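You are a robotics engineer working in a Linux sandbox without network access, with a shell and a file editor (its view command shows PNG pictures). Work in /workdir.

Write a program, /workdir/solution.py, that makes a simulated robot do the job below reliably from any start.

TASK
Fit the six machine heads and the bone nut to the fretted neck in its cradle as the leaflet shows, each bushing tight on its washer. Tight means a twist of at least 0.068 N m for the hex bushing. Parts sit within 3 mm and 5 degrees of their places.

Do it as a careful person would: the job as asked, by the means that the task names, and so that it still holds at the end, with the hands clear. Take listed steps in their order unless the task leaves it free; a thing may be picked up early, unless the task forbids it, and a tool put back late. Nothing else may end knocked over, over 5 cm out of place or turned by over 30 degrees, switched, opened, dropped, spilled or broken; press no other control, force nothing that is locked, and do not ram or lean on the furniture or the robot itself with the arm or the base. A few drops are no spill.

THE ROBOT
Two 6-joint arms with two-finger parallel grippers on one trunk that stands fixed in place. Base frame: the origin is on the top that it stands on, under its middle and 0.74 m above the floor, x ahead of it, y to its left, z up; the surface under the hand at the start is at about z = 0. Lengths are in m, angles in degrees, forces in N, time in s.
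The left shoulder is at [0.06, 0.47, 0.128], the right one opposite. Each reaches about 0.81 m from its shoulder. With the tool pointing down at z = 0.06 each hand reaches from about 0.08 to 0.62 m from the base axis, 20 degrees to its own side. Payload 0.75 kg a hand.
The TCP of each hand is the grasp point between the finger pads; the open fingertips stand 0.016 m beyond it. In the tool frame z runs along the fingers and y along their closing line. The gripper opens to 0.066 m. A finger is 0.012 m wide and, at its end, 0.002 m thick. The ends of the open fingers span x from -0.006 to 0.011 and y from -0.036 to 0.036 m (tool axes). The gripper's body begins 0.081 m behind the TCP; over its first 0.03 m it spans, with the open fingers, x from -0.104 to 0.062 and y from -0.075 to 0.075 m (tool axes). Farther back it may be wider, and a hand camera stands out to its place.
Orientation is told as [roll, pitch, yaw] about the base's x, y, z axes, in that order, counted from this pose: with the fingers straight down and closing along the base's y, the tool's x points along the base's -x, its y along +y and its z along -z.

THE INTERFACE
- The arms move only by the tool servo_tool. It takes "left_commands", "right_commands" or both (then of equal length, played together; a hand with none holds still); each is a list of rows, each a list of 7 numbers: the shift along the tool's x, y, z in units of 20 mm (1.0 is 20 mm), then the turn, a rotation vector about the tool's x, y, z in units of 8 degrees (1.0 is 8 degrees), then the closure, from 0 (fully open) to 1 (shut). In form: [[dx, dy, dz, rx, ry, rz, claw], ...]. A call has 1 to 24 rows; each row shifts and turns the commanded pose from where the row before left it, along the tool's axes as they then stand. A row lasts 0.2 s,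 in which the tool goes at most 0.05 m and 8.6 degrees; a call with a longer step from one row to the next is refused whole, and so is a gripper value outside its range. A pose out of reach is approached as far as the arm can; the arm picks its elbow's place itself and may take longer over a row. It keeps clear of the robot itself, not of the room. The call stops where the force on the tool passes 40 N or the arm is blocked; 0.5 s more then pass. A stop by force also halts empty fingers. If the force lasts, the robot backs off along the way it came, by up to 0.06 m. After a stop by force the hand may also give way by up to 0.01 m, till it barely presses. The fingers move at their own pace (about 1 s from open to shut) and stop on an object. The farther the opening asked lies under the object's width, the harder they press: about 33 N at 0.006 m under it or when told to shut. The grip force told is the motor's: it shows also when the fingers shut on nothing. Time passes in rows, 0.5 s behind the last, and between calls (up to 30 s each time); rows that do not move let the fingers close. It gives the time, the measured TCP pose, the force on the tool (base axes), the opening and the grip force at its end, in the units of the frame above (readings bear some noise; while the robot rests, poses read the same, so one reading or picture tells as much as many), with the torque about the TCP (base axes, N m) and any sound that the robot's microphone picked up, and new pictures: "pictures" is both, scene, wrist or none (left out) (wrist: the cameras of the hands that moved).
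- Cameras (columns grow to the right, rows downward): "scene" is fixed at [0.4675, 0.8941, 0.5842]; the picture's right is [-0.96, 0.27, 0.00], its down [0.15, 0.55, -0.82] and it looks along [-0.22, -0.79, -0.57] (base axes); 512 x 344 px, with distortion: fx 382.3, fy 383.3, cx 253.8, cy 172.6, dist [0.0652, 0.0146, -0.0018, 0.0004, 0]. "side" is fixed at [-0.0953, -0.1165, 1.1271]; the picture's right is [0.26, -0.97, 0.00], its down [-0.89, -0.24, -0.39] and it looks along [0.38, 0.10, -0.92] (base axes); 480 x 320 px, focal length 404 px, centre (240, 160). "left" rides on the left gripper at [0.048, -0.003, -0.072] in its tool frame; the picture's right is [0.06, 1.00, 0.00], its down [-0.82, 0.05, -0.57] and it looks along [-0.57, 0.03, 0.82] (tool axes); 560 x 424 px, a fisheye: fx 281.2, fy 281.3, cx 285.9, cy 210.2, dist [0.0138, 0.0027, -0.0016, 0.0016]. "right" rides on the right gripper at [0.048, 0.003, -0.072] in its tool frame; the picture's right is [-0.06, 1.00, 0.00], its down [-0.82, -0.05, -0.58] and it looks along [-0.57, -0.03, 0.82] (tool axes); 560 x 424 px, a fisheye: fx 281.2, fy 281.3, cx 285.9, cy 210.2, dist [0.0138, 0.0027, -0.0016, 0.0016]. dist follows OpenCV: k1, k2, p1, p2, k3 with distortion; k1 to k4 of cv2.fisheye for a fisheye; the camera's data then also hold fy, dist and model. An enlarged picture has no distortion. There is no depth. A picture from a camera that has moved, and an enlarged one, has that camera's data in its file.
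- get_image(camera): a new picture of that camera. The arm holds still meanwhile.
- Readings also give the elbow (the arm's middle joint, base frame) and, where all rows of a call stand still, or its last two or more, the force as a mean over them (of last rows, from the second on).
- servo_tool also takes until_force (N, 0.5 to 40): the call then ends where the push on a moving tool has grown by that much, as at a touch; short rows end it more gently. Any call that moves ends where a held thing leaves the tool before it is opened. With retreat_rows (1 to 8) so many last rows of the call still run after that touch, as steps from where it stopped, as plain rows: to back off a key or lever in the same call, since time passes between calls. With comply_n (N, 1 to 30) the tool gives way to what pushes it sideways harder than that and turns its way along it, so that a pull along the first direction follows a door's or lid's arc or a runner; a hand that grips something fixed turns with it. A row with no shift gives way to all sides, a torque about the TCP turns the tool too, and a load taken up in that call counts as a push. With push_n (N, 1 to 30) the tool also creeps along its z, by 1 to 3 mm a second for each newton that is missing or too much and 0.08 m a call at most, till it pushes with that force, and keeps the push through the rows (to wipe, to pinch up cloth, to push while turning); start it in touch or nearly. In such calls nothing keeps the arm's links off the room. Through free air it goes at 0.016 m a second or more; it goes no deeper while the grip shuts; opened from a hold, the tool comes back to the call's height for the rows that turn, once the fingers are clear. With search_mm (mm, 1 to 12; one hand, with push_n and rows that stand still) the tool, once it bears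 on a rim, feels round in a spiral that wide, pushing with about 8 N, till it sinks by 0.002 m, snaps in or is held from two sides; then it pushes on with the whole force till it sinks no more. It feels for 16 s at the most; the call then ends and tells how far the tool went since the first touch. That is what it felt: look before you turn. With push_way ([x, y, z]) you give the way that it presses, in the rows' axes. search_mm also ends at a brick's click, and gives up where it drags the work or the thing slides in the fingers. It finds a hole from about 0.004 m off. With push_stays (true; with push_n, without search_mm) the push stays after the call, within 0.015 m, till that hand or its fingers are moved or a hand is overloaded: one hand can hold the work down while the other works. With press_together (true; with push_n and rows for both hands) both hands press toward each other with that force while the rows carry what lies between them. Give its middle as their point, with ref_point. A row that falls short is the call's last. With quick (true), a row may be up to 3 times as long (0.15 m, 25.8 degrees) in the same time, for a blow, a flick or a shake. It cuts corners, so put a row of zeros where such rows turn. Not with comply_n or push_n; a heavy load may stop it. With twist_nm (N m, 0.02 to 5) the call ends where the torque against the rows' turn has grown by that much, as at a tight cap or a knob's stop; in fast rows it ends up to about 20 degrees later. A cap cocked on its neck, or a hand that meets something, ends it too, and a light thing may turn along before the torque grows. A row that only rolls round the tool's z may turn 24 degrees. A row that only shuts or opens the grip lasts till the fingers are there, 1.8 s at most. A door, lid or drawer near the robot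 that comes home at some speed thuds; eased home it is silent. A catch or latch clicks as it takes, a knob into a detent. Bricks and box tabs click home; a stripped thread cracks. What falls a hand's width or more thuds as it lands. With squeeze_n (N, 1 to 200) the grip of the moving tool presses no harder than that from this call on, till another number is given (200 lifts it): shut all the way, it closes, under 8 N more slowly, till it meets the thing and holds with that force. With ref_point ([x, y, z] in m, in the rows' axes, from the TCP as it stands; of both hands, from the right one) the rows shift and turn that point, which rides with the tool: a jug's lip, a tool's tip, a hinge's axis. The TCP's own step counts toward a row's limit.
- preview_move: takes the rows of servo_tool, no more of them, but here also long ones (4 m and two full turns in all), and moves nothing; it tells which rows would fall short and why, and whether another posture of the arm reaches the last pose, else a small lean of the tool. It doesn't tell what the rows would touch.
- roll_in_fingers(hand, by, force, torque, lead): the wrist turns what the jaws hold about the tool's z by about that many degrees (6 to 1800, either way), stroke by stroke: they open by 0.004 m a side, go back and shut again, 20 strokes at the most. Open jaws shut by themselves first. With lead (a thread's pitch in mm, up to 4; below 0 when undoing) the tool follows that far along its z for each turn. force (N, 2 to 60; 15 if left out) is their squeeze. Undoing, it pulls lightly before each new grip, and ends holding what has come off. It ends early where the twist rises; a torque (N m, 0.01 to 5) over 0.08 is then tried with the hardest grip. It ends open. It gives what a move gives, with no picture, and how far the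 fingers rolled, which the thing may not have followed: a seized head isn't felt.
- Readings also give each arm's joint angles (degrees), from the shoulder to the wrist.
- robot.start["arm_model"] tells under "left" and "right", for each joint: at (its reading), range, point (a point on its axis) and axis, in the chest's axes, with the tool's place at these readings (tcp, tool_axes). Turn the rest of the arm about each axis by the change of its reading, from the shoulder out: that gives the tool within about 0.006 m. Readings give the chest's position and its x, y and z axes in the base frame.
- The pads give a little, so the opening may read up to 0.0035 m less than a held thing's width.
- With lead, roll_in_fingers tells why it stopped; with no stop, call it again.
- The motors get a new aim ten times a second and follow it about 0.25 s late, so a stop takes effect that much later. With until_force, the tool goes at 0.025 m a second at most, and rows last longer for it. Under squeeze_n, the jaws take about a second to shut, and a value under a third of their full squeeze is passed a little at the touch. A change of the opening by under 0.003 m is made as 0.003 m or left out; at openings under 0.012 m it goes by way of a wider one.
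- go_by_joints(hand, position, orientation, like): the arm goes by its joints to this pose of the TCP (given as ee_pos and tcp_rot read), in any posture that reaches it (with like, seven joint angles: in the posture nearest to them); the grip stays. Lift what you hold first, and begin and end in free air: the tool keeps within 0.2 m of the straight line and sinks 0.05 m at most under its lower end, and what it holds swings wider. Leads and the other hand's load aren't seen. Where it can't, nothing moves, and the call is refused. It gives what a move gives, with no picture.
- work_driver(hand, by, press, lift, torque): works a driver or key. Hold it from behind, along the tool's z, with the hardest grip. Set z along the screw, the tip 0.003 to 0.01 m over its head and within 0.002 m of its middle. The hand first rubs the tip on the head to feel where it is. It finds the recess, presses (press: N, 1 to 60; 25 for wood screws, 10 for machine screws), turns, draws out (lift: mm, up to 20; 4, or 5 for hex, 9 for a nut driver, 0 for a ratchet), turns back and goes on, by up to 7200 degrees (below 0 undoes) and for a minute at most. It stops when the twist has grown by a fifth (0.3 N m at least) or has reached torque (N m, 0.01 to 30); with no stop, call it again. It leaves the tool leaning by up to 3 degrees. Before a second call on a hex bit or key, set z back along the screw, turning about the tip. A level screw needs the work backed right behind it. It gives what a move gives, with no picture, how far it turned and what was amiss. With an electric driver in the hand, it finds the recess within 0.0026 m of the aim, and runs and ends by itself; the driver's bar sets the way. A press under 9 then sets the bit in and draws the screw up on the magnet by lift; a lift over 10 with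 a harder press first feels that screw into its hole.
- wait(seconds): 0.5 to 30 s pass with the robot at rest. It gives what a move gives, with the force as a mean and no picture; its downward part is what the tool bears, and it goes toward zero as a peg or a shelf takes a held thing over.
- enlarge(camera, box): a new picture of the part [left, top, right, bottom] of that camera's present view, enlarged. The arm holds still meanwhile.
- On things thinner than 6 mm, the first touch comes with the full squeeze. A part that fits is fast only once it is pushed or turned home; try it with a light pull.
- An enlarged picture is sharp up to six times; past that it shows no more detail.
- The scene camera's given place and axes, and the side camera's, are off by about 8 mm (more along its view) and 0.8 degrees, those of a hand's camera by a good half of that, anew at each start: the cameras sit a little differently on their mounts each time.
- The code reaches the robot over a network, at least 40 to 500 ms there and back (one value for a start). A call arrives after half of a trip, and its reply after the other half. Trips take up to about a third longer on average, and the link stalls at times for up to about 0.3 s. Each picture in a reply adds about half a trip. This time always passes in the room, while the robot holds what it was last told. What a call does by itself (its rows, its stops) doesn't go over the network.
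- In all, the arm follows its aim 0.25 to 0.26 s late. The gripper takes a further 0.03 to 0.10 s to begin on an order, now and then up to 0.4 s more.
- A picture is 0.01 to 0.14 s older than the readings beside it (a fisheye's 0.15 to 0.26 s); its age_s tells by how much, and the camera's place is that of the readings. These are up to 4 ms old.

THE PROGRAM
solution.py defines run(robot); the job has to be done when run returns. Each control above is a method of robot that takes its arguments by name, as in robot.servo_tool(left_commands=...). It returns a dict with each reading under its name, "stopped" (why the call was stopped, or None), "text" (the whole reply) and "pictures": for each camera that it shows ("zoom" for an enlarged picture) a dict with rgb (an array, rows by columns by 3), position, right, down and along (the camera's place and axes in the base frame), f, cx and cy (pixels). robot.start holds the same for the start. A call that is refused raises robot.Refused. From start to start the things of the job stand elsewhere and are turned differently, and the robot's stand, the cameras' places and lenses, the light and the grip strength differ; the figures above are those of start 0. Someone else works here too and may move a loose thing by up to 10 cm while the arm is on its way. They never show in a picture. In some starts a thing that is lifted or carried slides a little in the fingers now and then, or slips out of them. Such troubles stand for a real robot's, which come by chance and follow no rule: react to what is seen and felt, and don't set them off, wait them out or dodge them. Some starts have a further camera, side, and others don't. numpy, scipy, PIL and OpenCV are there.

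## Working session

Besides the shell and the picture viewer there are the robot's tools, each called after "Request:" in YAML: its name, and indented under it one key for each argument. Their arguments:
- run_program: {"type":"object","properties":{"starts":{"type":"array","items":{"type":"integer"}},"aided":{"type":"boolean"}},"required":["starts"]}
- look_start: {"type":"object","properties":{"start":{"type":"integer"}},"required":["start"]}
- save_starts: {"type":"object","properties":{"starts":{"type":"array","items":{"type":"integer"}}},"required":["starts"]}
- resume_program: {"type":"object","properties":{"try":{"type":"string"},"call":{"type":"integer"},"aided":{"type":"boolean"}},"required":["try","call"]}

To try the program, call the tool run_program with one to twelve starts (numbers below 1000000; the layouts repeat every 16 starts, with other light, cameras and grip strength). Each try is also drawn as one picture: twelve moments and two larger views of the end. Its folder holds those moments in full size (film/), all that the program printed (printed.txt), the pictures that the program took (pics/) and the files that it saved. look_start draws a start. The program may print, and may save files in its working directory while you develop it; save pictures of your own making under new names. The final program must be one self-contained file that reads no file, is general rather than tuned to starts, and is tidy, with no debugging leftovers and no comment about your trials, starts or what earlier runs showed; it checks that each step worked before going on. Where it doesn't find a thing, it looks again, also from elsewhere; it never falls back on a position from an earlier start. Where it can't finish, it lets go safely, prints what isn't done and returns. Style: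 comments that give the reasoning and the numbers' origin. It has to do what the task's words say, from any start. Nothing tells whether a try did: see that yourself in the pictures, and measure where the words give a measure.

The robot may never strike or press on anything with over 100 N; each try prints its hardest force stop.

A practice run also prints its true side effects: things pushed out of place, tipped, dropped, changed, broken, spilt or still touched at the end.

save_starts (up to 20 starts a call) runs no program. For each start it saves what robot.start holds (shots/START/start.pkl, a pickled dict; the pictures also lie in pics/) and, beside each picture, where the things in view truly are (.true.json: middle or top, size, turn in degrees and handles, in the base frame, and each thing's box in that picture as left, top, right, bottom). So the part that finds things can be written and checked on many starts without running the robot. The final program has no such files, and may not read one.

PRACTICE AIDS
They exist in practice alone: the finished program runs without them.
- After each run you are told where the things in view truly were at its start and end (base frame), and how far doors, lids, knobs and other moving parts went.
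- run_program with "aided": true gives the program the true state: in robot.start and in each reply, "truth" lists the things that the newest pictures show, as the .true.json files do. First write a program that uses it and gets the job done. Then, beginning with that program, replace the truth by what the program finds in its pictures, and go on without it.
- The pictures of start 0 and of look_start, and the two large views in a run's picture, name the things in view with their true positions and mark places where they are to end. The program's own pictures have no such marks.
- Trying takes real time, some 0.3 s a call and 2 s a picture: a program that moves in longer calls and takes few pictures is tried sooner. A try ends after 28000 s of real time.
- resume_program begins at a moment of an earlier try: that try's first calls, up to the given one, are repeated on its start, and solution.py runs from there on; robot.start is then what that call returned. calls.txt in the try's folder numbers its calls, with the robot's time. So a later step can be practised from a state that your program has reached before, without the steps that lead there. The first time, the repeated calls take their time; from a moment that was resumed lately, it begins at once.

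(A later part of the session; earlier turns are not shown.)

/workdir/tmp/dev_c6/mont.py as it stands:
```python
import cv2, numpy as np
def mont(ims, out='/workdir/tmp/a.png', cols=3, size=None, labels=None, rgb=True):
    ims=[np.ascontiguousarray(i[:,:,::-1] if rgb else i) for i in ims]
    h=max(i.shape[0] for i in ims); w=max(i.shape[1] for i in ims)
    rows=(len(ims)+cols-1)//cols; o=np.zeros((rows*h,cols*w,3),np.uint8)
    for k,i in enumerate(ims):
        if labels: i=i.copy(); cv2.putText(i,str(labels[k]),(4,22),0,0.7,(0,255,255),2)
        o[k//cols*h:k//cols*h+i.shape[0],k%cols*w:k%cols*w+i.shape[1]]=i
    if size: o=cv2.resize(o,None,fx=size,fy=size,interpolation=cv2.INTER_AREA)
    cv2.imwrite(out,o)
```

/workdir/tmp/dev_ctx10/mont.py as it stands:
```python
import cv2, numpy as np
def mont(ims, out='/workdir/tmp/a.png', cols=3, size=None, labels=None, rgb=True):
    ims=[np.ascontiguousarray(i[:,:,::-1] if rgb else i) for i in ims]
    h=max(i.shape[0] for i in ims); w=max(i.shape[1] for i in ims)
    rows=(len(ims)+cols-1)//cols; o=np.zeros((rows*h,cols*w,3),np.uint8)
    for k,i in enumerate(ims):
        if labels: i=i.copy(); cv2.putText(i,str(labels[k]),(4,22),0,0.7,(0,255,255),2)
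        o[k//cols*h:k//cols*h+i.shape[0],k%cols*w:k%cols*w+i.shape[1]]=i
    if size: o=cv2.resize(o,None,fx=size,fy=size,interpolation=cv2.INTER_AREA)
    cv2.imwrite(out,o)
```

```bash
cd /workdir && cat tmp/t41.py; cat dev/dbg.py; cat dev/show.py; cat mk.sh from.sh; cat dev/d_parts.py
```

```text
import sys,pickle,glob,re,numpy as np
np.set_printoptions(precision=1,suppress=True,linewidth=200)
d=glob.glob('runs/'+sys.argv[1])[0]; a,b=map(int,sys.argv[2:4])
R=[]
with open(d+'/replies.pkl','rb') as f:
    while True:
        try: R.append(pickle.load(f))
        except EOFError: break
for r in R:
    if a<=r[0]<=b and 'left_ee_pos' in r[3]:
        k=r[2]; rows=k.get('left_commands',[]); x=r[3]
        print(r[0],'t%.1f'%x['t'],len(rows),'roll %6.1f'%(8*sum(q[5] for q in rows)),'claw %.2f'%rows[-1][6],1000*np.array(x['left_ee_pos']),'F',np.array(x['left_ft_force']),'Tz %.2f'%x['left_ft_torque'][2],'w %.1f g %.0f'%(1000*x['left_grip_width'],x['left_gripper_force']),'q',np.array(x['left_joint angles'])[[1,3,6]],(x['stopped'] or '')[:30])
import sys, pickle, glob, time
sys.path.insert(0,'/workdir/dev')
from mont import mont
import numpy as np
np.set_printoptions(precision=2, suppress=True, linewidth=170)
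for _f in sorted(glob.glob('/workdir/dev/[a-y]_*.py')): exec(compile(open(_f).read(), _f, 'exec'))
def draw(view, items, screens=(), zoom=1, im=None):
    im = cv2.resize(view.rgb, None, fx=zoom, fy=zoom, interpolation=cv2.INTER_CUBIC) if im is None else im
    for k,(shape, frame) in enumerate(items):
        t = Trace(view, shape, frame, screens, 5.0/zoom)
        for p in t.pixels: cv2.circle(im, tuple(np.round(((p+0.5)*zoom-0.5)*16).astype(int)), 10, [(255,0,0),(0,80,255),(255,0,255)][k%3], -1, cv2.LINE_AA, 4)
    return im
def rectify(view, frame, x0, x1, y0, y1, z, res=8, grid=10):
    xs=np.arange(x0,x1,1/res); ys=np.arange(y1,y0,-1/res)
    P=np.stack([*np.meshgrid(xs,ys),np.full((len(ys),len(xs)),float(z))],-1)
    px=view.project(apply(frame,P)).astype(np.float32)
    im=cv2.remap(view.rgb,px[...,0],px[...,1],cv2.INTER_CUBIC)
    if grid:
        for x in np.arange(np.ceil(x0/grid)*grid,x1,grid):
            for y in np.arange(np.ceil(y0/grid)*grid,y1,grid): cv2.circle(im,(int(round((x-x0)*res)),int(round((y1-y)*res))),1,(255,0,0),-1)
            cv2.putText(im,'%g'%x,(int((x-x0)*res)-8,12),0,0.4,(255,255,0))
        for y in np.arange(np.ceil(y0/grid)*grid,y1,grid): cv2.putText(im,'%g'%y,(0,int((y1-y)*res)+4),0,0.4,(255,255,0))
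    return im
def measure(views, frames, make, g, free, screens=None, rounds=(6,4,3,3), verbose=True):
    """joint fit of geometry g (dict) and one pose per view"""
    from scipy.optimize import least_squares
    g=dict(g); frames=list(frames); screens=screens or [[]]*len(views)
    for w in rounds:
        sh=make(g); rows=[]; rhs=[]; nv=len(views)
        for k,(v,f) in enumerate(zip(views,frames)):
            t=Trace(v,sh,f,screens[k],4.0); t.search(max(6,1.5*w)); m,wt=t.misses(f,0.37*w)
            wt=np.sqrt(wt)
            eye=apply(inverse(f),v.frame[:3,3])
            def pairs(s): return np.vstack(s.lines+[np.stack([so.low,so.high],1) for so in s.solids])
            pa=pairs(sh); d=pa[:,1]-pa[:,0]; u=np.clip(np.einsum('nmk,mk->nm',t.points[:,None]-pa[None,:,0],d)/((d*d).sum(1)+1e-12),0,1)
            idx=np.argmin(np.linalg.norm(pa[None,:,0]+u[...,None]*d[None]-t.points[:,None],axis=2),1); u=u[np.arange(len(idx)),idx][:,None]
            R=t.rates(f,f[:3,3]); J=np.zeros((len(m),len(free)+6*nv)); J[:,len(free)+6*k:len(free)+6*k+6]=R
            for j,n in enumerate(free):
                pb=pairs(make({**g,n:g[n]+0.01}))-pa
                J[:,j]=np.sum(((pb[idx,0]*(1-u)+pb[idx,1]*u)@f[:3,:3].T)*R[:,:3],1)/0.01
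            rows.append(J*wt[:,None]); rhs.append(m*wt)
        J=np.vstack(rows); r=np.concatenate(rhs); H=J.T@J+np.diag([1.]*len(free)+[0.01,0.01,0.01,10,10,10]*nv)
        s=-np.linalg.solve(H,J.T@r); sd=np.sqrt(np.diag(np.linalg.inv(H)))
        for j,n in enumerate(free): g[n]+=s[j]
        for k in range(nv):
            d=s[len(free)+6*k:][:6]; frames[k]=pose(frames[k][:3,3]+d[:3],turn(d[3:])@frames[k][:3,:3])
    if verbose: print(' '.join('%s=%.2f(%.2f)'%(n,g[n],sd[j]) for j,n in enumerate(free)),'rms %.2f'%np.sqrt((r**2).mean()))
    return g,frames
def unpack(d):
    v=View.__new__(View); v.__dict__.update(d); v.blurred={}; v.sloped={}; return v
def loadviews(run):
    V={}
    with open(glob.glob('/workdir/runs/'+run)[0]+'/views.pkl','rb') as f:
        while True:
            try: n,d,fr,sc=pickle.load(f)
            except EOFError: return V
            d['rgb']=cv2.imdecode(d['rgb'],1); V[n]=(unpack(d),fr,[Solid(*s) for s in sc])
def replies(run):
    out=[]
    with open(glob.glob('/workdir/runs/'+run)[0]+'/replies.pkl','rb') as f:
        while True:
            try: out.append(pickle.load(f))
            except EOFError: return out
def offline(run,name,call=None,rrun=None):
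    class Fake: pass
    r=Fake(); R=[x for x in replies(rrun or run) if 'left_ee_pos' in x[3] and (call is None or x[0]<=call)]; r.start=R[-1][3]
    global note
    note=lambda *a,**k: print(*a)
    return restore(r,open(glob.glob('/workdir/runs/'+run)[0]+'/cp_%s.pkl'%name,'rb').read())
import sys; sys.path.insert(0,'/workdir/dev')
from mont import mont
import cv2,glob
d=glob.glob('/workdir/runs/'+sys.argv[1])[0]; n=[int(a) for a in sys.argv[2:]]
cols=min(len(n),4 if len(n)>6 else 3)
mont([cv2.imread(f'{d}/n{k:03d}.jpg') for k in n],cols=cols,labels=n,rgb=False,size=0.7 if cols==4 else 0.9)
#!/bin/bash
cd /workdir; cat dev/[a-y]_*.py $1 > solution.py; python3 -c "import ast;ast.parse(open('solution.py').read())"
#!/bin/bash
# from.sh RUN STEP (0 survey, 1-6 heads, 7 neck, 8-13 washers, 14-19 bushings): resume after that step
cd /workdir; sed "s/DONE/$2/" tmp/from.py > tmp/_from.py; ./res.sh $1 $2 tmp/_from.py


# ---------------------------------------------------------------- the shapes, as measured in close-up pictures

TIP = 16.0  # the fingertips stand this far beyond the TCP
PAD = 3.75  # and their middle this far along the tool's x
FINGERTIPS = np.array([PAD, 0, TIP])
NEST_TOP = 27.0
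POSTS = [np.array([x, y, 0.0]) for y in (-40, 0, 40) for x in (-20, 20)]  # about the middle of the nest and of the holes


def finger_solids(opening, length):
    """The last mm of the fingers: 10 by 1.5 mm at the tip, wider and thicker farther up."""
    def outline(side, up):
        xs = (PAD - 5 - 0.361 * up, PAD + 5 + 0.19 * up)
        ys = (side * (opening / 2 - 0.12 + 0.106 * up), side * (opening / 2 + 1.37 + 0.476 * up))
        return [[xs[i], ys[k], TIP - up] for i, k in ((0, 0), (1, 0), (1, 1), (0, 1))]
    return [Solid(outline(side, 0), outline(side, length)) for side in (-1, 1)]


def finger_shape(opening):
    solids = finger_solids(opening, 30)
    return Shape(solids).draw([segments(solid.low) for solid in solids])


def block_points(xs, ys, zs, step):
    lines = [np.linspace(low, high, 2 + int((high - low) / step)) for low, high in (xs, ys, zs)]
    points = np.stack(np.meshgrid(*lines), axis=-1).reshape(-1, 3)
    return points[((points == points.min(0)) | (points == points.max(0))).any(1)]


# The rail, the camera, the gripper's motor and the wrist, each with 5 mm to spare.
HAND_BODY = np.vstack([block_points(*spans, 18) for spans in (
    ((-38, 38), (-80, 80), (-103, -68)), ((33, 67), (-20, 20), (-105, -64)), ((-109, -35), (-31, 31), (-140, -90)),
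    ((-40, 40), (-40, 40), (-250, -140)))])


@functools.lru_cache(None)
def hand_points(opening):
    """Points all over the hand at a whole number of mm of opening, closer together toward the fingertips."""
    points = [HAND_BODY]
    for up in (0.01, 2, 4, 7, 10, 14, 19, 25, 32, 40, 50, 61, 72):
        for finger in finger_solids(opening, up):
            low, high = finger.high.min(0), finger.high.max(0) + X * up / 7  # the fingers bulge toward the camera
            points.append(block_points(*zip(low, high), 5 + up / 8))
    return np.unique(np.vstack(points), axis=0)


def head_shape():
    """Origin under the post; the button points along x."""
    shape = Shape().stack([oblong(11, 10, 3.2, 0), oblong(11, 10, 3.2, 9.75), oblong(9.8, 8.8, 2, 11)])
    post = [(4.7, 11), (4.7, 14.3), (3, 16.5), (3, 32.9), (2.25, 35), (3, 37), (3, 38.6), (2, 40)]
    shape.stack([circle(radius, height) for radius, height in post], drawn=[0, 7])
    shape.stack([oblong(7, 9, 5.2, 2.9, (30, -4)), oblong(7, 9, 5.2, 7, (30, -4)), oblong(6, 8, 4.2, 8, (30, -4))])
    stem = [circle(1.75, x, (-4, 5), 16)[:, [2, 0, 1]] for x in (11, 23)]
    return shape.stack(stem, drawn=[])


def bushing_shape():
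    """Origin under the hex, which is 10 mm across its flats; the thread points along -z."""
    shape = Shape().stack([circle(5.77, 0, sides=6), circle(5.77, 4.5, sides=6)])
    shape.stack([circle(3.45, -8.45), circle(3.75, -8.15), circle(3.75, 0)], drawn=[0])
    return shape.draw(segments(circle(3.05, 4.5)))


def washer_shape():
    """Origin in the middle of its underside, which is plain; both edges of its top are chamfered."""
    shape = Shape(blocks=[Solid(circle(7.4, 0), circle(7.1, 0.7))])
    shape.draw([segments(circle(radius, height)) for radius, height in ((7.5, 0.3), (6.58, 1.5), (4.96, 1.5), (4.23, 0.77))], Z)
    return shape.draw([segments(circle(radius, 0)) for radius in (7.5, 4.23)], -Z)


def nest_shape():
    """Origin in the middle of the nest's top, y toward the near end of the cradle."""
    shape = Shape().draw(segments(oblong(39, 66.1, 3.3, 0)))
    foot = segments(oblong(39, 66.1, 3.3, -13))
    shape.draw(foot, np.cross(foot[:, 1] - foot[:, 0], Z))
    for x, y, _ in POSTS:
        side = np.sign(x)
        groove = y - 4 * side

        def in_groove(pairs):
            return (np.abs(pairs[:, :, 1].mean(1) - groove) < 5) & (side * pairs[:, :, 0].mean(1) > 28)
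        shape.hollow([oblong(11.7, 10.75, 2.7, height, (x, y)) for height in (-0.3, -5.4)], in_groove)
        shape.draw([[[31.7 * side, groove + d, -0.4], [39 * side, groove + d, -0.4]] for d in (-3.73, 3.73)])
    return shape.draw(segments([[-51.7, -200, -13.2], [-51.7, 86.8, -13.2], [51.7, 86.8, -13.2], [51.7, -200, -13.2]], False))


def ends_of(rows, height):
    """The outline of a body that is symmetric about y, from (half width, y) pairs."""
    return np.array([[x, y, height] for x, y in rows] + [[-x, y, height] for x, y in rows[::-1] if x], float)


def box(half_x, ys, zs):
    return Solid(*(ends_of([(half_x, y) for y in ys], z) for z in zs))


HEADSTOCK = [(22, -84), (26.9, -72), (35.3, -60), (36.3, 63.2), (22, 74.2), (0, 81)]
HEADSTOCK_TOP, FRETBOARD_TOP = 14.0, 28.15
SLOT = np.array([0, -98.9, 24.1])  # the middle of the nut slot's floor; the slot is 5.67 mm wide
HEEL = -572.0


def neck_half_width(y):
    return np.interp(y, [HEEL, SLOT[1]], [28, 20.65])


def neck_shape():
    """Origin on the back, amid the six holes; y points to the headstock's tip."""
    top = ends_of(HEADSTOCK, HEADSTOCK_TOP)
    shape = Shape(blocks=[Solid(ends_of(HEADSTOCK[2:], 0), ends_of(HEADSTOCK[2:], HEADSTOCK_TOP - 0.1))])
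    shape.draw(segments(top, False)).draw([segments(circle(5.05, HEADSTOCK_TOP, post)) for post in POSTS])
    for near, far in ((-89.85, -96.07), (-101.74, -150)):
        rows = [(neck_half_width(y), y) for y in (far, near)]
        shape.blocks.append(Solid(ends_of(rows, 22.5), ends_of(rows, FRETBOARD_TOP - 0.1)))
        shape.draw(segments(ends_of(rows, FRETBOARD_TOP), far > -100))
    return shape


def fretboard_shape(near, far):
    """The fretboard's edges and frets between two places along the neck; the scale is 648 mm."""
    shape = Shape().draw([[[side * neck_half_width(y), y, FRETBOARD_TOP] for y in (near, far)] for side in (-1, 1)])
    for y in -101.74 - 648 * (1 - 2 ** (-np.arange(1, 22) / 12)):
        if far < y < near:
            shape.draw([[[side * (neck_half_width(y) - 1), y + d, FRETBOARD_TOP + 0.3] for side in (-1, 1)] for d in (-1.08, 1.08)])
    return shape


def nut_shape():
    """Origin in the middle of its underside, x along it; six string slots cross its top."""
    shape = Shape().stack([oblong(21, 2.49, 0.64, 0.3), oblong(21, 2.49, 0.64, 9.4)])
    return shape.draw([[[x + d, y, 9.95] for y in (-2.3, 2.3)] for x in np.arange(-17.5, 18, 7) for d in (-0.45, 0.45)], Z)


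PEGS = [np.array([-19.85, y, 17.0]) for y in np.arange(-85, 86, 34)]  # where the washers rest on the strip
PINS = [peg * [-1, 1, 1] for peg in PEGS]  # the bare row beside them, which has no shoulders
PEG_TOP = 3.7  # over its shoulder
PEG_TOPS = sum((Shape().stack([circle(3.72, 2), circle(2.64, PEG_TOP)], drawn=[1]).moved(pose(peg)) for peg in PEGS), Shape())


def strip_shape():
    return Shape().stack([oblong(38, 105, 1, 0), oblong(38, 105, 1, 8.06)])


def leaflet_shape():
    """Origin under the left end of its lower edge; it leans back along x."""
    return Shape().draw(segments([[0, -424, 4], [0, 0, 4], [147, 0, 266], [147, -424, 266]]))
```

```bash
cd /workdir && find runs/037_start97 -maxdepth 1 -type f ! -name 'n*.jpg' | head -40; python3 tmp/t41.py 037_start97 1010 1032; python3 tmp/t41.py 037_start130 876 921; python3 dev/show.py 037_start97 199 200 201 202
```

```text
runs/037_start97/cp_8.pkl
runs/037_start97/log.txt
runs/037_start97/cp_3.pkl
runs/037_start97/cp_20.pkl
runs/037_start97/calls.txt
runs/037_start97/views.pkl
runs/037_start97/solution.py
runs/037_start97/cp_16.pkl
runs/037_start97/cp_1.pkl
runs/037_start97/cp_12.pkl
runs/037_start97/cp_0.pkl
runs/037_start97/cp_10.pkl
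runs/037_start97/cp_13.pkl
runs/037_start97/cp_19.pkl
runs/037_start97/cp_6.pkl
runs/037_start97/cp_11.pkl
runs/037_start97/cp_2.pkl
runs/037_start97/cp_18.pkl
runs/037_start97/printed.txt
runs/037_start97/cp_5.pkl
runs/037_start97/cp_7.pkl
runs/037_start97/cp_17.pkl
runs/037_start97/replies.pkl
runs/037_start97/cp_14.pkl
runs/037_start97/cp_15.pkl
runs/037_start97/cp_9.pkl
runs/037_start97/film.png
runs/037_start97/cp_4.pkl
1010 t1456.3 13 roll -300.5 claw 0.67 [273.   82.2  66.3] F [-0.5  1.8  0. ] Tz 0.07 w 22.1 g 0 q [ 20.8  93.  132.6] 
1011 t1457.4 1 roll    0.0 claw 1.00 [273.   82.2  66.3] F [-0.8  2.5 -0.4] Tz -0.02 w 9.2 g 33 q [ 20.8  93.  132.7] 
1012 t1462.6 13 roll  300.6 claw 1.00 [271.7  81.9  66. ] F [ 0.1 -0.8 -0.4] Tz 0.03 w 9.2 g 34 q [  20.9   93.  -167.4] 
1013 t1463.7 1 roll    0.0 claw 0.67 [272.4  81.9  65.9] F [-0.6  1.2 -0.1] Tz -0.03 w 22.1 g 0 q [  20.9   93.  -168.1] 
1014 t1466.9 13 roll -300.7 claw 0.67 [272.9  81.8  66.1] F [ 0.5 -1.8 -0.6] Tz 0.07 w 22.1 g 0 q [ 20.9  92.9 132.4] 
1015 t1468.0 1 roll    0.0 claw 1.00 [272.9  81.9  66.1] F [ 0.8 -1.   0.2] Tz 0.05 w 9.2 g 33 q [ 20.9  92.9 132.5] 
1016 t1473.2 13 roll  300.6 claw 1.00 [271.5  81.5  65.9] F [-0.4 -0.5  0.1] Tz 0.05 w 9.2 g 32 q [  20.9   92.9 -167.2] 
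1017 t1474.2 1 roll    0.0 claw 0.67 [272.7  82.2  66. ] F [ 0.8 -2.2 -0.5] Tz 0.01 w 22.1 g 0 q [  20.9   92.9 -167.6] 
1018 t1477.5 13 roll -300.6 claw 0.67 [272.3  82.   65.8] F [-0.5  1.6 -0.7] Tz 0.04 w 22.1 g 0 q [ 20.9  93.  132.4] 
1019 t1478.5 1 roll    0.0 claw 1.00 [272.7  81.9  66.1] F [-1.9  3.3 -0.4] Tz 0.01 w 9.2 g 33 q [ 20.9  92.9 132.5] 
1020 t1483.0 13 roll  300.5 claw 1.00 [272.3  81.2  65.6] F [-1.   2.3  0.4] Tz -0.01 w 9.2 g 33 q [  21.    93.  -167.4] 
1021 t1484.0 1 roll    0.0 claw 0.67 [272.8  81.7  65.6] F [-1.4  1.4 -1. ] Tz -0.01 w 22.1 g 0 q [  21.    93.  -167.7] 
1022 t1487.3 13 roll -300.2 claw 0.67 [273.   82.   65.8] F [-1.3  2.2 -1.6] Tz 0.01 w 22.1 g 0 q [ 20.9  92.9 131.8] 
1023 t1488.3 1 roll    0.0 claw 1.00 [272.8  82.3  65.8] F [-1.3  2.2  0.7] Tz -0.03 w 9.2 g 33 q [ 20.9  92.9 132.3] 
1024 t1490.3 13 roll  300.3 claw 1.00 [273.   81.   65.9] F [-1.   0.8  0.1] Tz 0.03 w 9.9 g 33 q [21.  92.9 59.4] stopped in row 5 (left hand): 
1025 t1491.2 1 roll    3.0 claw 1.00 [273.1  81.   65.9] F [-0.4  0.5 -0.6] Tz 0.25 w 9.2 g 33 q [21.  92.9 58.2] 
1026 t1492.0 1 roll    3.0 claw 1.00 [273.2  80.9  65.9] F [-0.6 -1.2  1. ] Tz 0.30 w 9.4 g 33 q [21.  92.9 55.4] 
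1027 t1492.9 1 roll    3.0 claw 1.00 [273.3  80.9  65.9] F [-0.2 -2.1  0.3] Tz 0.22 w 9.9 g 32 q [21.  92.9 52. ] 
1028 t1493.9 1 roll    0.0 claw 0.67 [273.3  80.9  65.9] F [ 0.6 -0.5 -0.2] Tz 0.05 w 21.6 g 0 q [21.  92.9 50.4] 
1029 t1495.4 4 roll   -0.1 claw 0.67 [272.7  81.3  78.6] F [ 0.7 -0.3 -5. ] Tz -0.05 w 21.6 g 0 q [20.1 91.7 50.7] 
1030 t1498.1 10 roll   48.9 claw 0.67 [273.4  80.5  84.1] F [-1.   0.5  1.3] Tz 0.02 w 21.6 g 0 q [19.6 91.3  1.8] 
876 t1268.9 13 roll  300.3 claw 1.00 [319.1  51.8  64.9] F [-2.7  3.4  0.4] Tz 0.04 w 9.0 g 33 q [  32.8   73.3 -167.5] 
877 t1270.0 1 roll    0.0 claw 0.67 [319.5  52.3  65. ] F [-2.1  3.6 -1.6] Tz 0.04 w 22.1 g 0 q [  32.8   73.3 -167.9] 
878 t1273.2 13 roll -300.3 claw 0.67 [320.8  53.1  65. ] F [ 1.1 -2.2  0.9] Tz 0.03 w 22.1 g 0 q [ 32.8  73.3 131.8] 
879 t1274.4 1 roll    0.0 claw 1.00 [320.8  53.   65. ] F [-1.9  3.   0. ] Tz 0.03 w 9.0 g 34 q [ 32.9  73.3 132.2] 
880 t1280.5 13 roll  300.2 claw 1.00 [318.7  52.4  65. ] F [ 1.  -2.7  2.9] Tz 0.05 w 9.0 g 33 q [  32.9   73.2 -167.7] 
881 t1281.5 1 roll    0.0 claw 0.67 [319.4  52.6  64.7] F [ 0.5 -0.4  2.1] Tz 0.05 w 22.1 g 0 q [  32.9   73.2 -167.9] 
882 t1284.8 13 roll -300.2 claw 0.67 [320.5  52.9  64.2] F [ 0.2 -0.7  0.8] Tz 0.01 w 22.1 g 0 q [ 32.9  73.3 131.7] 
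883 t1285.6 1 roll   -0.0 claw 0.67 [320.4  53.8  64.6] F [ 1.3 -2.7 -3.4] Tz -0.04 w 22.1 g 0 q [ 32.9  73.2 131.9] 
884 t1286.9 3 roll    0.0 claw 0.67 [321.3  52.1  65.7] F [ 0.  -0.1  0.6] Tz -0.02 w 22.1 g 0 q [ 32.9  73.  131.9] 
885 t1287.7 1 roll    0.0 claw 0.67 [321.7  51.4  65.8] F [ 2.6 -4.3  2.1] Tz 0.01 w 22.1 g 0 q [ 32.9  73.  131.9] 
886 t1289.0 3 roll   -0.0 claw 0.67 [321.2  52.3  65.7] F [ 3.9 -6.1 -2.7] Tz 0.02 w 22.1 g 0 q [ 32.9  73.1 131.9] 
887 t1289.8 1 roll    0.0 claw 0.67 [320.7  53.1  64.5] F [ 3.1 -4.5  1.9] Tz 0.06 w 22.1 g 0 q [ 32.8  73.4 131.9] 
888 t1291.0 1 roll    0.0 claw 1.00 [321.1  53.4  64.9] F [ 0.9 -1.4  1.8] Tz 0.00 w 9.0 g 33 q [ 32.8  73.4 131.9] 
889 t1293.1 13 roll  299.9 claw 1.00 [322.4  51.1  64.8] F [ 2.8 -4.8  0.5] Tz -0.01 w 9.0 g 33 q [32.8 73.3 50.3] stopped in row 5 (left hand): 
890 t1294.0 1 roll    3.0 claw 1.00 [322.3  51.1  64.9] F [-2.6  3.6  0.7] Tz 0.04 w 9.0 g 33 q [32.8 73.3 47.9] 
891 t1294.8 1 roll    3.0 claw 1.00 [322.2  51.   64.9] F [-2.6  4.1  0. ] Tz 0.04 w 9.0 g 33 q [32.8 73.3 45. ] 
892 t1295.7 1 roll    3.0 claw 1.00 [322.2  50.9  65. ] F [-3.   3.7 -0.8] Tz 0.04 w 9.0 g 34 q [32.8 73.3 41.9] 
893 t1296.5 1 roll    3.0 claw 1.00 [322.1  50.8  65. ] F [-2.8  3.5 -2. ] Tz 0.04 w 9.0 g 33 q [32.8 73.2 38.9] 
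894 t1297.3 1 roll    3.0 claw 1.00 [322.1  50.7  64.9] F [ 1.4 -3.  -0.2] Tz 0.07 w 9.0 g 33 q [32.8 73.2 36. ] 
895 t1298.2 1 roll    3.0 claw 1.00 [322.   50.6  64.9] F [ 0.8 -2.3 -0.1] Tz 0.04 w 9.0 g 33 q [32.8 73.2 33. ] 
896 t1299.0 1 roll    3.0 claw 1.00 [321.9  50.4  64.9] F [ 0.6 -3.  -0.8] Tz 0.06 w 9.0 g 33 q [32.8 73.2 30.1] 
897 t1299.9 1 roll    3.0 claw 1.00 [321.8  50.3  64.9] F [ 1.6 -2.3  0.3] Tz 0.07 w 9.0 g 33 q [32.9 73.2 27.1] 
898 t1300.7 1 roll    3.0 claw 1.00 [321.7  50.2  64.9] F [ 1.8 -3.2  0.4] Tz 0.04 w 9.0 g 34 q [32.9 73.2 23.9] 
899 t1301.5 1 roll    3.0 claw 1.00 [321.6  50.   64.8] F [ 1.1 -2.7 -0.3] Tz 0.00 w 9.0 g 33 q [32.9 73.2 21. ] 
900 t1302.4 1 roll    3.0 claw 1.00 [321.5  49.9  64.8] F [ 0.5 -2.8 -0.5] Tz 0.02 w 9.0 g 33 q [32.9 73.2 18. ] 
901 t1303.2 1 roll    3.0 claw 1.00 [321.8  49.8  64.9] F [ 1.9 -3.2 -0.4] Tz 0.07 w 9.0 g 33 q [32.9 73.2 14.9] 
902 t1304.1 1 roll    3.0 claw 1.00 [321.7  49.7  64.9] F [ 0.6 -3.1 -0.5] Tz 0.05 w 9.0 g 33 q [32.9 73.2 12.1] 
903 t1304.9 1 roll    3.0 claw 1.00 [321.6  49.6  64.9] F [ 0.  -2.4 -1.4] Tz 0.02 w 9.0 g 33 q [32.9 73.2  8.8] 
904 t1306.0 1 roll    0.0 claw 0.67 [321.4  50.7  65. ] F [-0.1  0.9 -1. ] Tz -0.02 w 22.1 g 0 q [32.9 73.2  8.7] 
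905 t1307.8 6 roll -120.1 claw 0.67 [321.7  50.7  64.6] F [-0.9  1.1 -0.7] Tz -0.01 w 22.1 g 0 q [ 32.9  73.3 128. ] 
906 t1309.1 3 roll   -0.0 claw 0.67 [320.6  52.6  63.4] F [ 1.8 -3.3 -2.6] Tz -0.02 w 22.1 g 0 q [ 32.7  73.7 128.4] 
907 t1309.9 1 roll   -0.0 claw 0.67 [320.8  52.2  64.5] F [ 6.6 -9.9 -1.1] Tz 0.02 w 22.1 g 0 q [ 32.6  73.8 128.5] 
908 t1311.1 1 roll    0.0 claw 1.00 [321.3  52.3  68.6] F [ 2.2 -0.8 -2.5] Tz -0.05 w 9.0 g 33 q [ 32.1  73.8 128.4] 
909 t1312.0 1 roll    0.0 claw 1.00 [321.2  52.3  68.4] F [ 1.4 -1.3  5.7] Tz 0.00 w 9.0 g 33 q [ 32.2  73.8 128.4] 
910 t1316.5 13 roll  296.5 claw 1.00 [319.2  49.8  68.2] F [ 2.4 -3.8  1. ] Tz -0.07 w 9.0 g 33 q [ 32.3  73.5 -89.8] stopped in row 11 (left hand):
911 t1317.4 1 roll    3.0 claw 1.00 [319.2  49.9  68.3] F [-2.3  4.9 -1.9] Tz 0.04 w 9.0 g 32 q [ 32.3  73.5 -91.6] 
912 t1318.2 1 roll    3.0 claw 1.00 [319.2  50.   68.3] F [-3.3  3.1 -0.8] Tz 0.05 w 9.0 g 33 q [ 32.3  73.5 -94.6] 
913 t1319.2 1 roll    3.0 claw 1.00 [319.1  49.8  68.1] F [-0.7  0.1 -0.8] Tz 0.09 w 9.0 g 34 q [ 32.3  73.5 -97.5] 
914 t1320.0 1 roll    3.0 claw 1.00 [319.   50.1  68.2] F [-2.4  4.1 -0.4] Tz 0.11 w 9.0 g 33 q [  32.3   73.5 -100.4] 
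915 t1320.9 1 roll    3.0 claw 1.00 [318.9  49.9  68.4] F [ 0.  -0.3  1. ] Tz 0.11 w 9.0 g 33 q [  32.3   73.5 -103.4] 
916 t1321.8 1 roll    3.0 claw 1.00 [318.8  50.   68.3] F [ 1.7 -5.5  5.3] Tz 0.17 w 9.0 g 34 q [  32.3   73.5 -106.1] 
917 t1322.6 1 roll    3.0 claw 1.00 [318.8  50.   68.2] F [ 2.3 -5.   3.9] Tz 0.16 w 9.0 g 33 q [  32.3   73.5 -109. ] 
918 t1323.7 1 roll    0.0 claw 0.67 [319.1  49.3  68.5] F [-3.5  3.1 -0.9] Tz 0.02 w 22.1 g 0 q [  32.3   73.5 -110.1] 
919 t1325.1 4 roll   -0.7 claw 0.67 [318.5  50.7  79.8] F [ 0.9 -0.6 -4.2] Tz 0.01 w 22.1 g 0 q [  31.5   72.6 -109.7] 
920 t1329.2 17 roll -108.1 claw 0.67 [320.9  50.9  82.8] F [ 0.9 -0.8  3.5] Tz -0.01 w 22.1 g 0 q [31.6 71.9 -1.9] 
```

View /workdir/tmp/a.png

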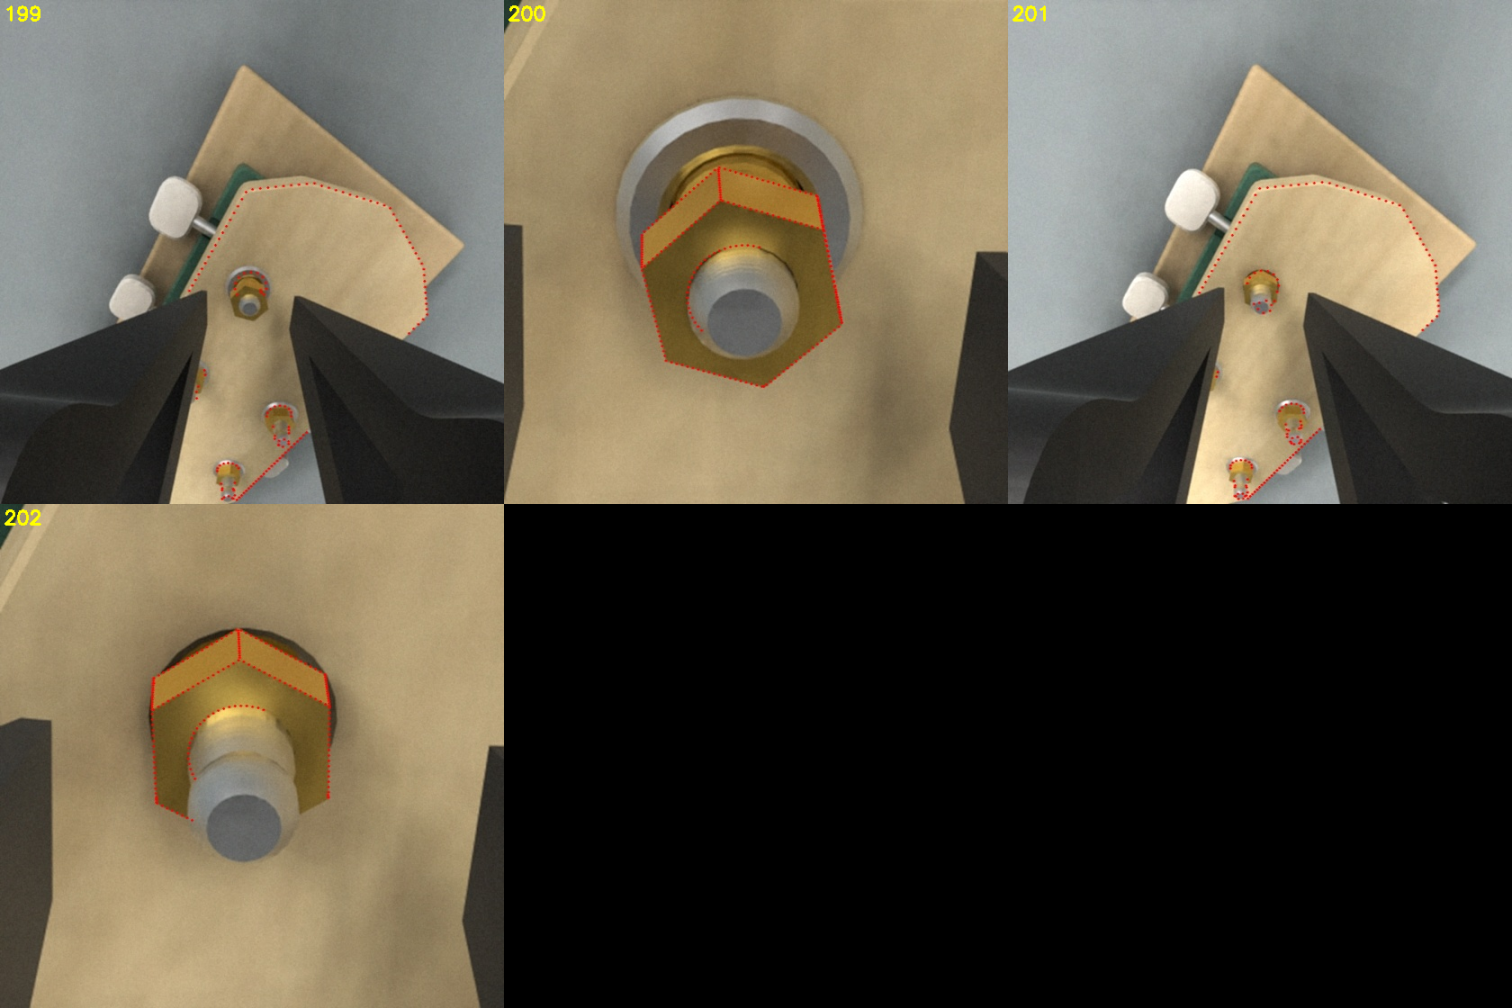

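```bash
cd /workdir && cat dev/b_vision.py; ls -d runs/0[23][0-9]_* | tr '\n' ' '
```

```text
# ---------------------------------------------------------------- pictures and shapes

class View:
    """One picture with its lens, and the camera's pose in the frame that the caller works in."""

    def __init__(self, picture, frame=None):
        self.rgb = np.asarray(picture["rgb"])
        self.told = pose(1000 * np.asarray(picture["position"]),
                         square_up(np.array([picture["right"], picture["down"], picture["along"]]).T))
        self.frame = self.told if frame is None else frame
        self.focal = np.array([picture["f"], picture.get("fy", picture["f"])])
        self.centre = np.array([picture["cx"], picture["cy"]])
        self.fisheye = picture.get("model") == "fisheye"
        self.dist = np.asarray(picture.get("dist", np.zeros(4)), float)
        self.size = np.array(self.rgb.shape[1::-1])
        self.blurred, self.sloped = {}, {}

    def pixels(self, local):
        """Pixels of points given in the camera's own axes."""
        local = np.asarray(local, float)
        if self.fisheye:
            side = np.hypot(local[..., 0], local[..., 1]) + 1e-9
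            angle = np.arctan2(side, local[..., 2])
            flat = local[..., :2] * (angle * np.polyval(np.r_[self.dist[::-1], 1], angle ** 2) / side)[..., None]
        else:
            flat = local[..., :2] / np.maximum(local[..., 2:], 1e-3)
        return flat * self.focal + self.centre

    def project(self, points):
        return self.pixels(apply(inverse(self.frame), points))

    def rays(self, pixels):
        flat = (np.asarray(pixels, float) - self.centre) / self.focal
        if self.fisheye:
            bent = np.linalg.norm(flat, axis=-1, keepdims=True) + 1e-9
            angle = bent
            for _ in range(4):
                angle = bent / np.polyval(np.r_[self.dist[::-1], 1], angle ** 2)
            local = np.concatenate([flat / bent * np.sin(angle), np.cos(angle)], axis=-1)
        else:
            local = np.concatenate([flat, np.ones_like(flat[..., :1])], axis=-1)
        return local / np.linalg.norm(local, axis=-1, keepdims=True) @ self.frame[:3, :3].T

    def on_level(self, pixels, height):
        rays, eye = self.rays(pixels), self.frame[:3, 3]
        return eye + rays * (height - eye[2]) / np.minimum(rays[..., 2:], -1e-3)

    def holds(self, pixels, margin=0):
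        return np.all((pixels >= margin) & (pixels <= self.size - 1 - margin), axis=-1)

    def tones(self, blur):
        """Log colours: an edge then has the same step under any exposure."""
        if blur not in self.blurred:
            self.blurred[blur] = cv2.GaussianBlur(np.log(self.rgb.astype(np.float32) + 25), (0, 0), blur)
        return self.blurred[blur]

    def slopes(self, blur):
        """The tones' slopes to the right and downward, scaled to the height of the step that makes them."""
        if blur not in self.sloped:
            self.sloped[blur] = [cv2.Sobel(self.tones(blur), cv2.CV_32F, dx, 1 - dx, scale=1.8 * np.hypot(blur, 1) / 8)
                                 for dx in (1, 0)]
        return self.sloped[blur]


def sample(image, pixels):
    pixels = np.asarray(pixels, np.float32)
    flat = pixels.reshape(pixels.shape[0], -1, 2)
    values = cv2.remap(image, flat[..., 0], flat[..., 1], cv2.INTER_LINEAR, borderMode=cv2.BORDER_REPLICATE)
    return values.reshape(pixels.shape[:-1] + image.shape[2:])


def circle(radius, height, at=(0, 0), sides=32):
    angle = np.arange(sides) * 2 * np.pi / sides
    return np.c_[at[0] + radius * np.cos(angle), at[1] + radius * np.sin(angle), np.full(sides, float(height))]


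def oblong(half_x, half_y, radius, height, at=(0, 0)):
    """Outline of a rectangle with rounded corners."""
    steps = np.linspace(0, np.pi / 2, 6) if radius else np.zeros(1)
    corners = [np.c_[sx * (half_x - radius) + radius * np.cos(steps + k * np.pi / 2),
                     sy * (half_y - radius) + radius * np.sin(steps + k * np.pi / 2)]
               for k, (sx, sy) in enumerate([(1, 1), (-1, 1), (-1, -1), (1, -1)])]
    outline = np.vstack(corners) + at
    return np.c_[outline, np.full(len(outline), float(height))]


class Solid:
    """The convex body between two outlines with equally many corners."""

    def __init__(self, low, high):
        self.low, self.high = np.asarray(low, float), np.asarray(high, float)
        self.middle = (self.low.mean(0) + self.high.mean(0)) / 2
        ahead = np.roll(self.low + self.high, -1, 0) - (self.low + self.high)
        normals = [np.cross(ahead, self.high - self.low)]
        normals += [np.cross(ring - ring.mean(0), np.roll(ring, -1, 0) - ring.mean(0)).sum(0)[None]
                    for ring in (self.low, self.high)]
        self.normals = np.vstack(normals)
        self.normals /= np.linalg.norm(self.normals, axis=1, keepdims=True)
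        anchors = np.vstack([self.low, self.low[:1], self.high[:1]])
        self.normals *= np.sign(np.sum((anchors - self.middle) * self.normals, axis=1))[:, None]
        self.limits = np.sum(anchors * self.normals, axis=1)

    def moved(self, frame):
        return Solid(apply(frame, self.low), apply(frame, self.high))

    def shrunk(self, by):
        smaller = copy.copy(self)
        smaller.limits = self.limits - by
        return smaller

    def hides(self, points, eye, grow=-0.03):
        """Which of the lines of sight from the points to the eye pass through the body."""
        room = self.limits + grow - points @ self.normals.T
        rate = (eye - points) @ self.normals.T
        reach = room / np.where(np.abs(rate) < 1e-9, 1e-9, rate)
        enter = np.where(rate <= -1e-9, reach, 0).max(1)
        leave = np.where(rate > -1e-9, reach, 1).min(1)
        return enter < leave

    def clearance(self, points):
        """A lower bound of the points' distance from the body, below 0 inside it."""
        return (points @ self.normals.T - self.limits).max(-1)

    def upright_edges(self, eye):
        """The edges between the outlines that show: sharp ones and those on the silhouette."""
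        sides, facing = self.normals[:-2], self.normals[:-2] @ eye > self.limits[:-2]
        sharp = np.sum(sides * np.roll(sides, 1, 0), axis=1) < np.cos(np.radians(28))
        chosen = sharp | (facing != np.roll(facing, 1))
        return np.stack([self.low[chosen], self.high[chosen]], axis=1)


def segments(line, closed=True):
    line = np.asarray(line, float)
    pairs = np.stack([line, np.roll(line, -1, 0)], axis=1)
    return pairs if closed else pairs[:-1]


class Shape:
    """What a part shows of itself: solids, which also hide what is behind them, and lines on their surface.

    Blocks only hide. A line may have a facing: it then shows only to an eye on that side.
    """

    def __init__(self, solids=(), lines=(), facings=(), blocks=()):
        self.solids, self.lines, self.facings, self.blocks = list(solids), list(lines), list(facings), list(blocks)

    def draw(self, pairs, facing=(0, 0, 0)):
        pairs = np.asarray(pairs, float).reshape(-1, 2, 3)
        self.lines.append(pairs)
        self.facings.append(np.broadcast_to(np.asarray(facing, float), (len(pairs), 3)))
        return self

    def stack(self, outlines, drawn=None):
        """Adds the solids between successive outlines; drawn tells which outlines are edges (all, if left out)."""
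        self.solids += [Solid(a, b) for a, b in zip(outlines, outlines[1:])]
        for k in range(len(outlines)) if drawn is None else drawn:
            self.draw(segments(outlines[k]))
        return self

    def hollow(self, outlines, skip=None):
        """Adds the outlines of a recess, from the rim down: each shows where the wall above it faces the eye."""
        for k, ring in enumerate(outlines):
            pairs = segments(ring)
            facing = np.zeros((len(pairs), 3))
            if k:
                facing = np.cross(pairs[:, 1] - pairs[:, 0], ring - outlines[k - 1])
                facing *= np.sign(np.sum(facing[:, :2] * (ring.mean(0) - pairs.mean(1))[:, :2], axis=1))[:, None]
            keep = np.ones(len(pairs), bool) if skip is None else ~skip(pairs)
            self.draw(pairs[keep], facing[keep])
        return self

    def moved(self, frame):
        return Shape([s.moved(frame) for s in self.solids], [apply(frame, line) for line in self.lines],
                     [facing @ frame[:3, :3].T for facing in self.facings], [s.moved(frame) for s in self.blocks])

    def __add__(self, other):
        return Shape(self.solids + other.solids, self.lines + other.lines, self.facings + other.facings,
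                     self.blocks + other.blocks)

    def bodies(self):
        return self.solids + self.blocks

    def corners(self):
        return np.vstack([line.reshape(-1, 3) for line in self.lines])

    def edges(self, eye, step):
        """Points about step apart on the edges that the eye sees, and the edges' directions there."""
        pairs = np.vstack(self.lines)
        pairs = pairs[np.sum(np.vstack(self.facings) * (eye - pairs[:, 0]), axis=1) >= 0]
        pairs = np.vstack([pairs] + [solid.upright_edges(eye) for solid in self.solids])
        along = pairs[:, 1] - pairs[:, 0]
        length = np.linalg.norm(along, axis=1) + 1e-9
        ends = np.cumsum(length)
        marks = np.arange(step / 2, length.sum(), step)
        index = np.searchsorted(ends, marks)
        points = pairs[index, 1] - along[index] * ((ends[index] - marks) / length[index])[:, None]
        seen = np.ones(len(points), bool)
        for solid in self.bodies():
            seen[seen] = ~solid.hides(points[seen], eye)
        return points[seen], (along / length[:, None])[index[seen]]


# ---------------------------------------------------------------- fitting a shape's edges to pictures

EDGE_STEP = 0.035  # the least step in log colour that counts as an edge; the grain makes about 0.01


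class Trace:
    """The visible edge points of a shape in one view, and the edges of the picture found across them."""

    def __init__(self, view, shape, frame, screens, spacing=7.0):
        self.view = view
        eye = view.frame[:3, 3]
        local_eye = apply(inverse(frame), eye)
        self.scale = view.focal[0] / np.linalg.norm(local_eye - shape.corners().mean(0))  # pixels a mm
        points, along = shape.edges(local_eye, spacing / self.scale)
        world = apply(frame, points)
        keep = view.holds(view.project(world), 4) & (apply(inverse(view.frame), world)[:, 2] > 20)
        for solid in screens:
            keep[keep] = ~solid.hides(world[keep], eye, grow=0.4)
        points, along, world = points[keep], along[keep], world[keep]
        self.pixels = view.project(world)
        tangent = view.project(apply(frame, points + 0.05 * along)) - self.pixels
        length = np.linalg.norm(tangent, axis=1)
        keep = length > 0.01 * self.scale  # an edge seen end on tells nothing
        self.points, self.pixels = points[keep], self.pixels[keep]
        self.tangent = tangent[keep] / length[keep, None]
        self.normal = self.tangent[:, ::-1] * [1, -1]

    def search(self, reach):
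        """Keeps the offsets and strengths of the four best edges within reach pixels across each point."""
        stride = max(0.5, reach / 16)
        blur = float(np.clip(round(stride * 2) / 2, 1.0, 3.0))
        offsets = np.arange(-18, 19) * stride
        spots = (self.pixels[:, None, None] + offsets[None, :, None, None] * self.normal[:, None, None]
                 + np.array([-2.5, 0, 2.5])[None, None, :, None] * self.tangent[:, None, None])
        profile = sample(self.view.tones(blur), spots).mean(2)
        slope = np.linalg.norm(profile[:, 2:] - profile[:, :-2], axis=2) / (2 * stride) * 1.8 * np.hypot(blur, 1)
        before, here, after = slope[:, :-2], slope[:, 1:-1], slope[:, 2:]
        peak = np.where((here >= before) & (here > after), here, 0)
        place = offsets[2:-2] + stride * np.clip((after - before) / (4 * here - 2 * before - 2 * after + 1e-9), -1, 1)
        best = np.argsort(-np.minimum(peak, 0.25) * np.exp(-(place / reach) ** 2) - 0.01 * peak, axis=1)[:, :4]
        self.offsets, self.strength = np.take_along_axis(place, best, 1), np.take_along_axis(peak, best, 1)

    def misses(self, frame, width):
        """Each point's distance in pixels from the edges within about width of it, and how much that counts.

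        Chamfers make parallel edges, so all near ones pull at first; as width shrinks, the nearest is left.
        """
        moved = np.sum((self.view.project(apply(frame, self.points)) - self.pixels) * self.normal, axis=1)
        miss = moved[:, None] - self.offsets
        pull = np.clip((self.strength - 0.5 * EDGE_STEP) / (4 * EDGE_STEP), 0, 1) * np.exp(-0.5 * (miss / width) ** 2)
        total = pull.sum(1) + 1e-9
        return np.sum(pull * miss, axis=1) / total, total / (total + 0.25)

    def rates(self, frame, pivot):
        """How the points' distances change with a shift of the part and a turn about the pivot."""
        world = apply(frame, self.points)
        here = self.view.project(world)
        shift = np.stack([np.sum((self.view.project(world + 0.01 * axis) - here) * self.normal, axis=1) / 0.01
                          for axis in (X, Y, Z)], axis=1)
        return np.c_[shift, np.cross(world - pivot, shift)]

    def best_shift(self, reach, steps=22):
        """The shift in the picture, up to reach pixels, that lays most points on edges, and their share."""
        stride = max(1.5, reach / steps)
        line = np.arange(-reach, reach + stride / 2, stride)
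        shifts = np.stack(np.meshgrid(line, line), axis=-1).reshape(-1, 2)
        some = slice(None, None, max(1, len(self.pixels) // 160))
        spots = self.pixels[some, None] + shifts[None]
        across = [sample(slope, spots) for slope in self.view.slopes(float(np.clip(round(stride), 1.0, 4.0)))]
        normal, tangent = self.normal[some, None], self.tangent[some, None]
        square = np.linalg.norm(across[0] * normal[..., :1] + across[1] * normal[..., 1:], axis=2)
        askew = np.linalg.norm(across[0] * tangent[..., :1] + across[1] * tangent[..., 1:], axis=2)
        score = (np.tanh(np.maximum(square - askew, 0) / (3 * EDGE_STEP)) * self.view.holds(spots)).mean(0)
        best = np.argmax(score * (1 - 0.15 * np.sum(shifts ** 2, axis=1) / reach ** 2))
        return shifts[best], score[best]


class Fit:
    """A pose, and the share of the shape's edge points that lie on edges of the pictures there."""

    def __init__(self, frame, share=0.0, count=0):
        self.frame, self.share, self.count = frame, share, count
        self.support = count * (share - 0.6)  # by chance up to 0.6 of them do; this ranks poses that show more edges or fewer


def fit(views, shape, guess, slack, screens=None, hunt=0.0, reach=1.5, start=None):
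    """The pose of a shape that lays its edges on those of the pictures.

    slack: how far the guess may be off, as three mm and three degrees along the work axes.
    screens: for each view, the solids that may hide the shape. hunt, reach: mm of the coarse and the fine search.
    """
    screens = screens or [[] for _ in views]
    middle = shape.corners().mean(0)
    firmness = np.diag(1 / np.r_[slack[:3], np.radians(slack[3:])] ** 2)
    frame = guess if start is None else start
    if hunt:
        trace = Trace(views[0], shape, frame, screens[0])
        if len(trace.points) < 12:
            return Fit(frame)
        shift, _ = trace.best_shift(hunt * trace.scale)
        eye, spot = views[0].frame[:3, 3], trace.pixels.mean(0)
        frame = shifted(frame, (views[0].rays(spot + shift) - views[0].rays(spot))
                        * np.linalg.norm(apply(frame, trace.points.mean(0)) - eye))
    for stage in (1.0, 0.6, 0.35, 0.2, 0.1, 0.0):
        traces = [Trace(view, shape, frame, screen) for view, screen in zip(views, screens)]
        traces = [trace for trace in traces if len(trace.points) >= 6]
        if not traces:
            return Fit(frame)
        widths = [max(1.1, 0.6 * stage * reach * trace.scale) for trace in traces]
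        for trace, width in zip(traces, widths):
            trace.search(max(6.0, 3 * width))
        for _ in range(5):
            pivot = apply(frame, middle)
            off = np.r_[pivot - apply(guess, middle), turn_vector(frame[:3, :3] @ guess[:3, :3].T)]
            matrix, pull, near = firmness.copy(), firmness @ off, []
            for trace, width in zip(traces, widths):
                miss, weight = trace.misses(frame, width)
                near.append(weight / 0.8)
                # Neighbouring points err together, so each counts as if it were 1.4 widths unsure.
                weight = weight / (1.4 * width) ** 2
                rates = trace.rates(frame, pivot)
                matrix += rates.T @ (rates * weight[:, None])
                pull += rates.T @ (miss * weight)
            step = -1.3 * np.linalg.solve(matrix, pull)
            swing = turn(step[3:])
            frame = pose(pivot + step[:3] + swing @ (frame[:3, 3] - pivot), swing @ frame[:3, :3])
    near = np.concatenate(near)
    return Fit(frame, near.mean(), len(near))


def best_fit(view, shape, guess, slack, screens, hunt, others=()):
    """The fit from a guess or, where that is poor, a clearly better one from a narrower or wider search or another guess."""
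    found = fit([view], shape, guess, slack, [screens])
    if found.share < 0.85:
        fits = [fit([view], shape, guess, slack, [screens], reach=0.4)]
        fits += [fit([view], shape, frame, slack, [screens], hunt=hunt) for frame in (guess, *others)]
        best = max(fits, key=lambda one: one.support)
        return best if best.support > found.support + 0.04 * found.count else found
    return found
runs/020_start13 runs/021_start1 runs/021_start2 runs/022_start1 runs/023_start1 runs/024_start1 runs/024_start13 runs/024_start2 runs/025_start14 runs/025_start15 runs/025_start2 runs/025_start3 runs/025_start5 runs/025_start6 runs/026_start14 runs/026_start15 runs/026_start2 runs/026_start3 runs/026_start5 runs/026_start6 runs/027_start16 runs/027_start19 runs/027_start21 runs/027_start23 runs/028_start32 runs/028_start33 runs/028_start37 runs/028_start39 runs/028_start40 runs/028_start41 runs/028_start42 runs/028_start43 runs/028_start44 runs/028_start45 runs/029_start40 runs/030_start40 runs/031_start33 runs/031_start40 runs/031_start43 runs/031_start44 runs/032_start101 runs/032_start102 runs/032_start103 runs/032_start105 runs/032_start106 runs/032_start108 runs/032_start109 runs/032_start111 runs/032_start40 runs/032_start43 runs/032_start96 runs/032_start97 runs/033_start101 runs/033_start106 runs/033_start111 runs/033_start97 runs/034_start101 runs/034_start103 runs/034_start106 runs/034_start111 runs/034_start96 runs/034_start97 runs/035_start103 runs/035_start106 runs/035_start111 runs/035_start97 runs/036_start103 runs/036_start106 runs/036_start111 runs/036_start97 runs/037_start106 runs/037_start111 runs/037_start128 runs/037_start130 runs/037_start131 runs/037_start132 runs/037_start133 runs/037_start134 runs/037_start136 runs/037_start139 runs/037_start142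 runs/037_start97 
```

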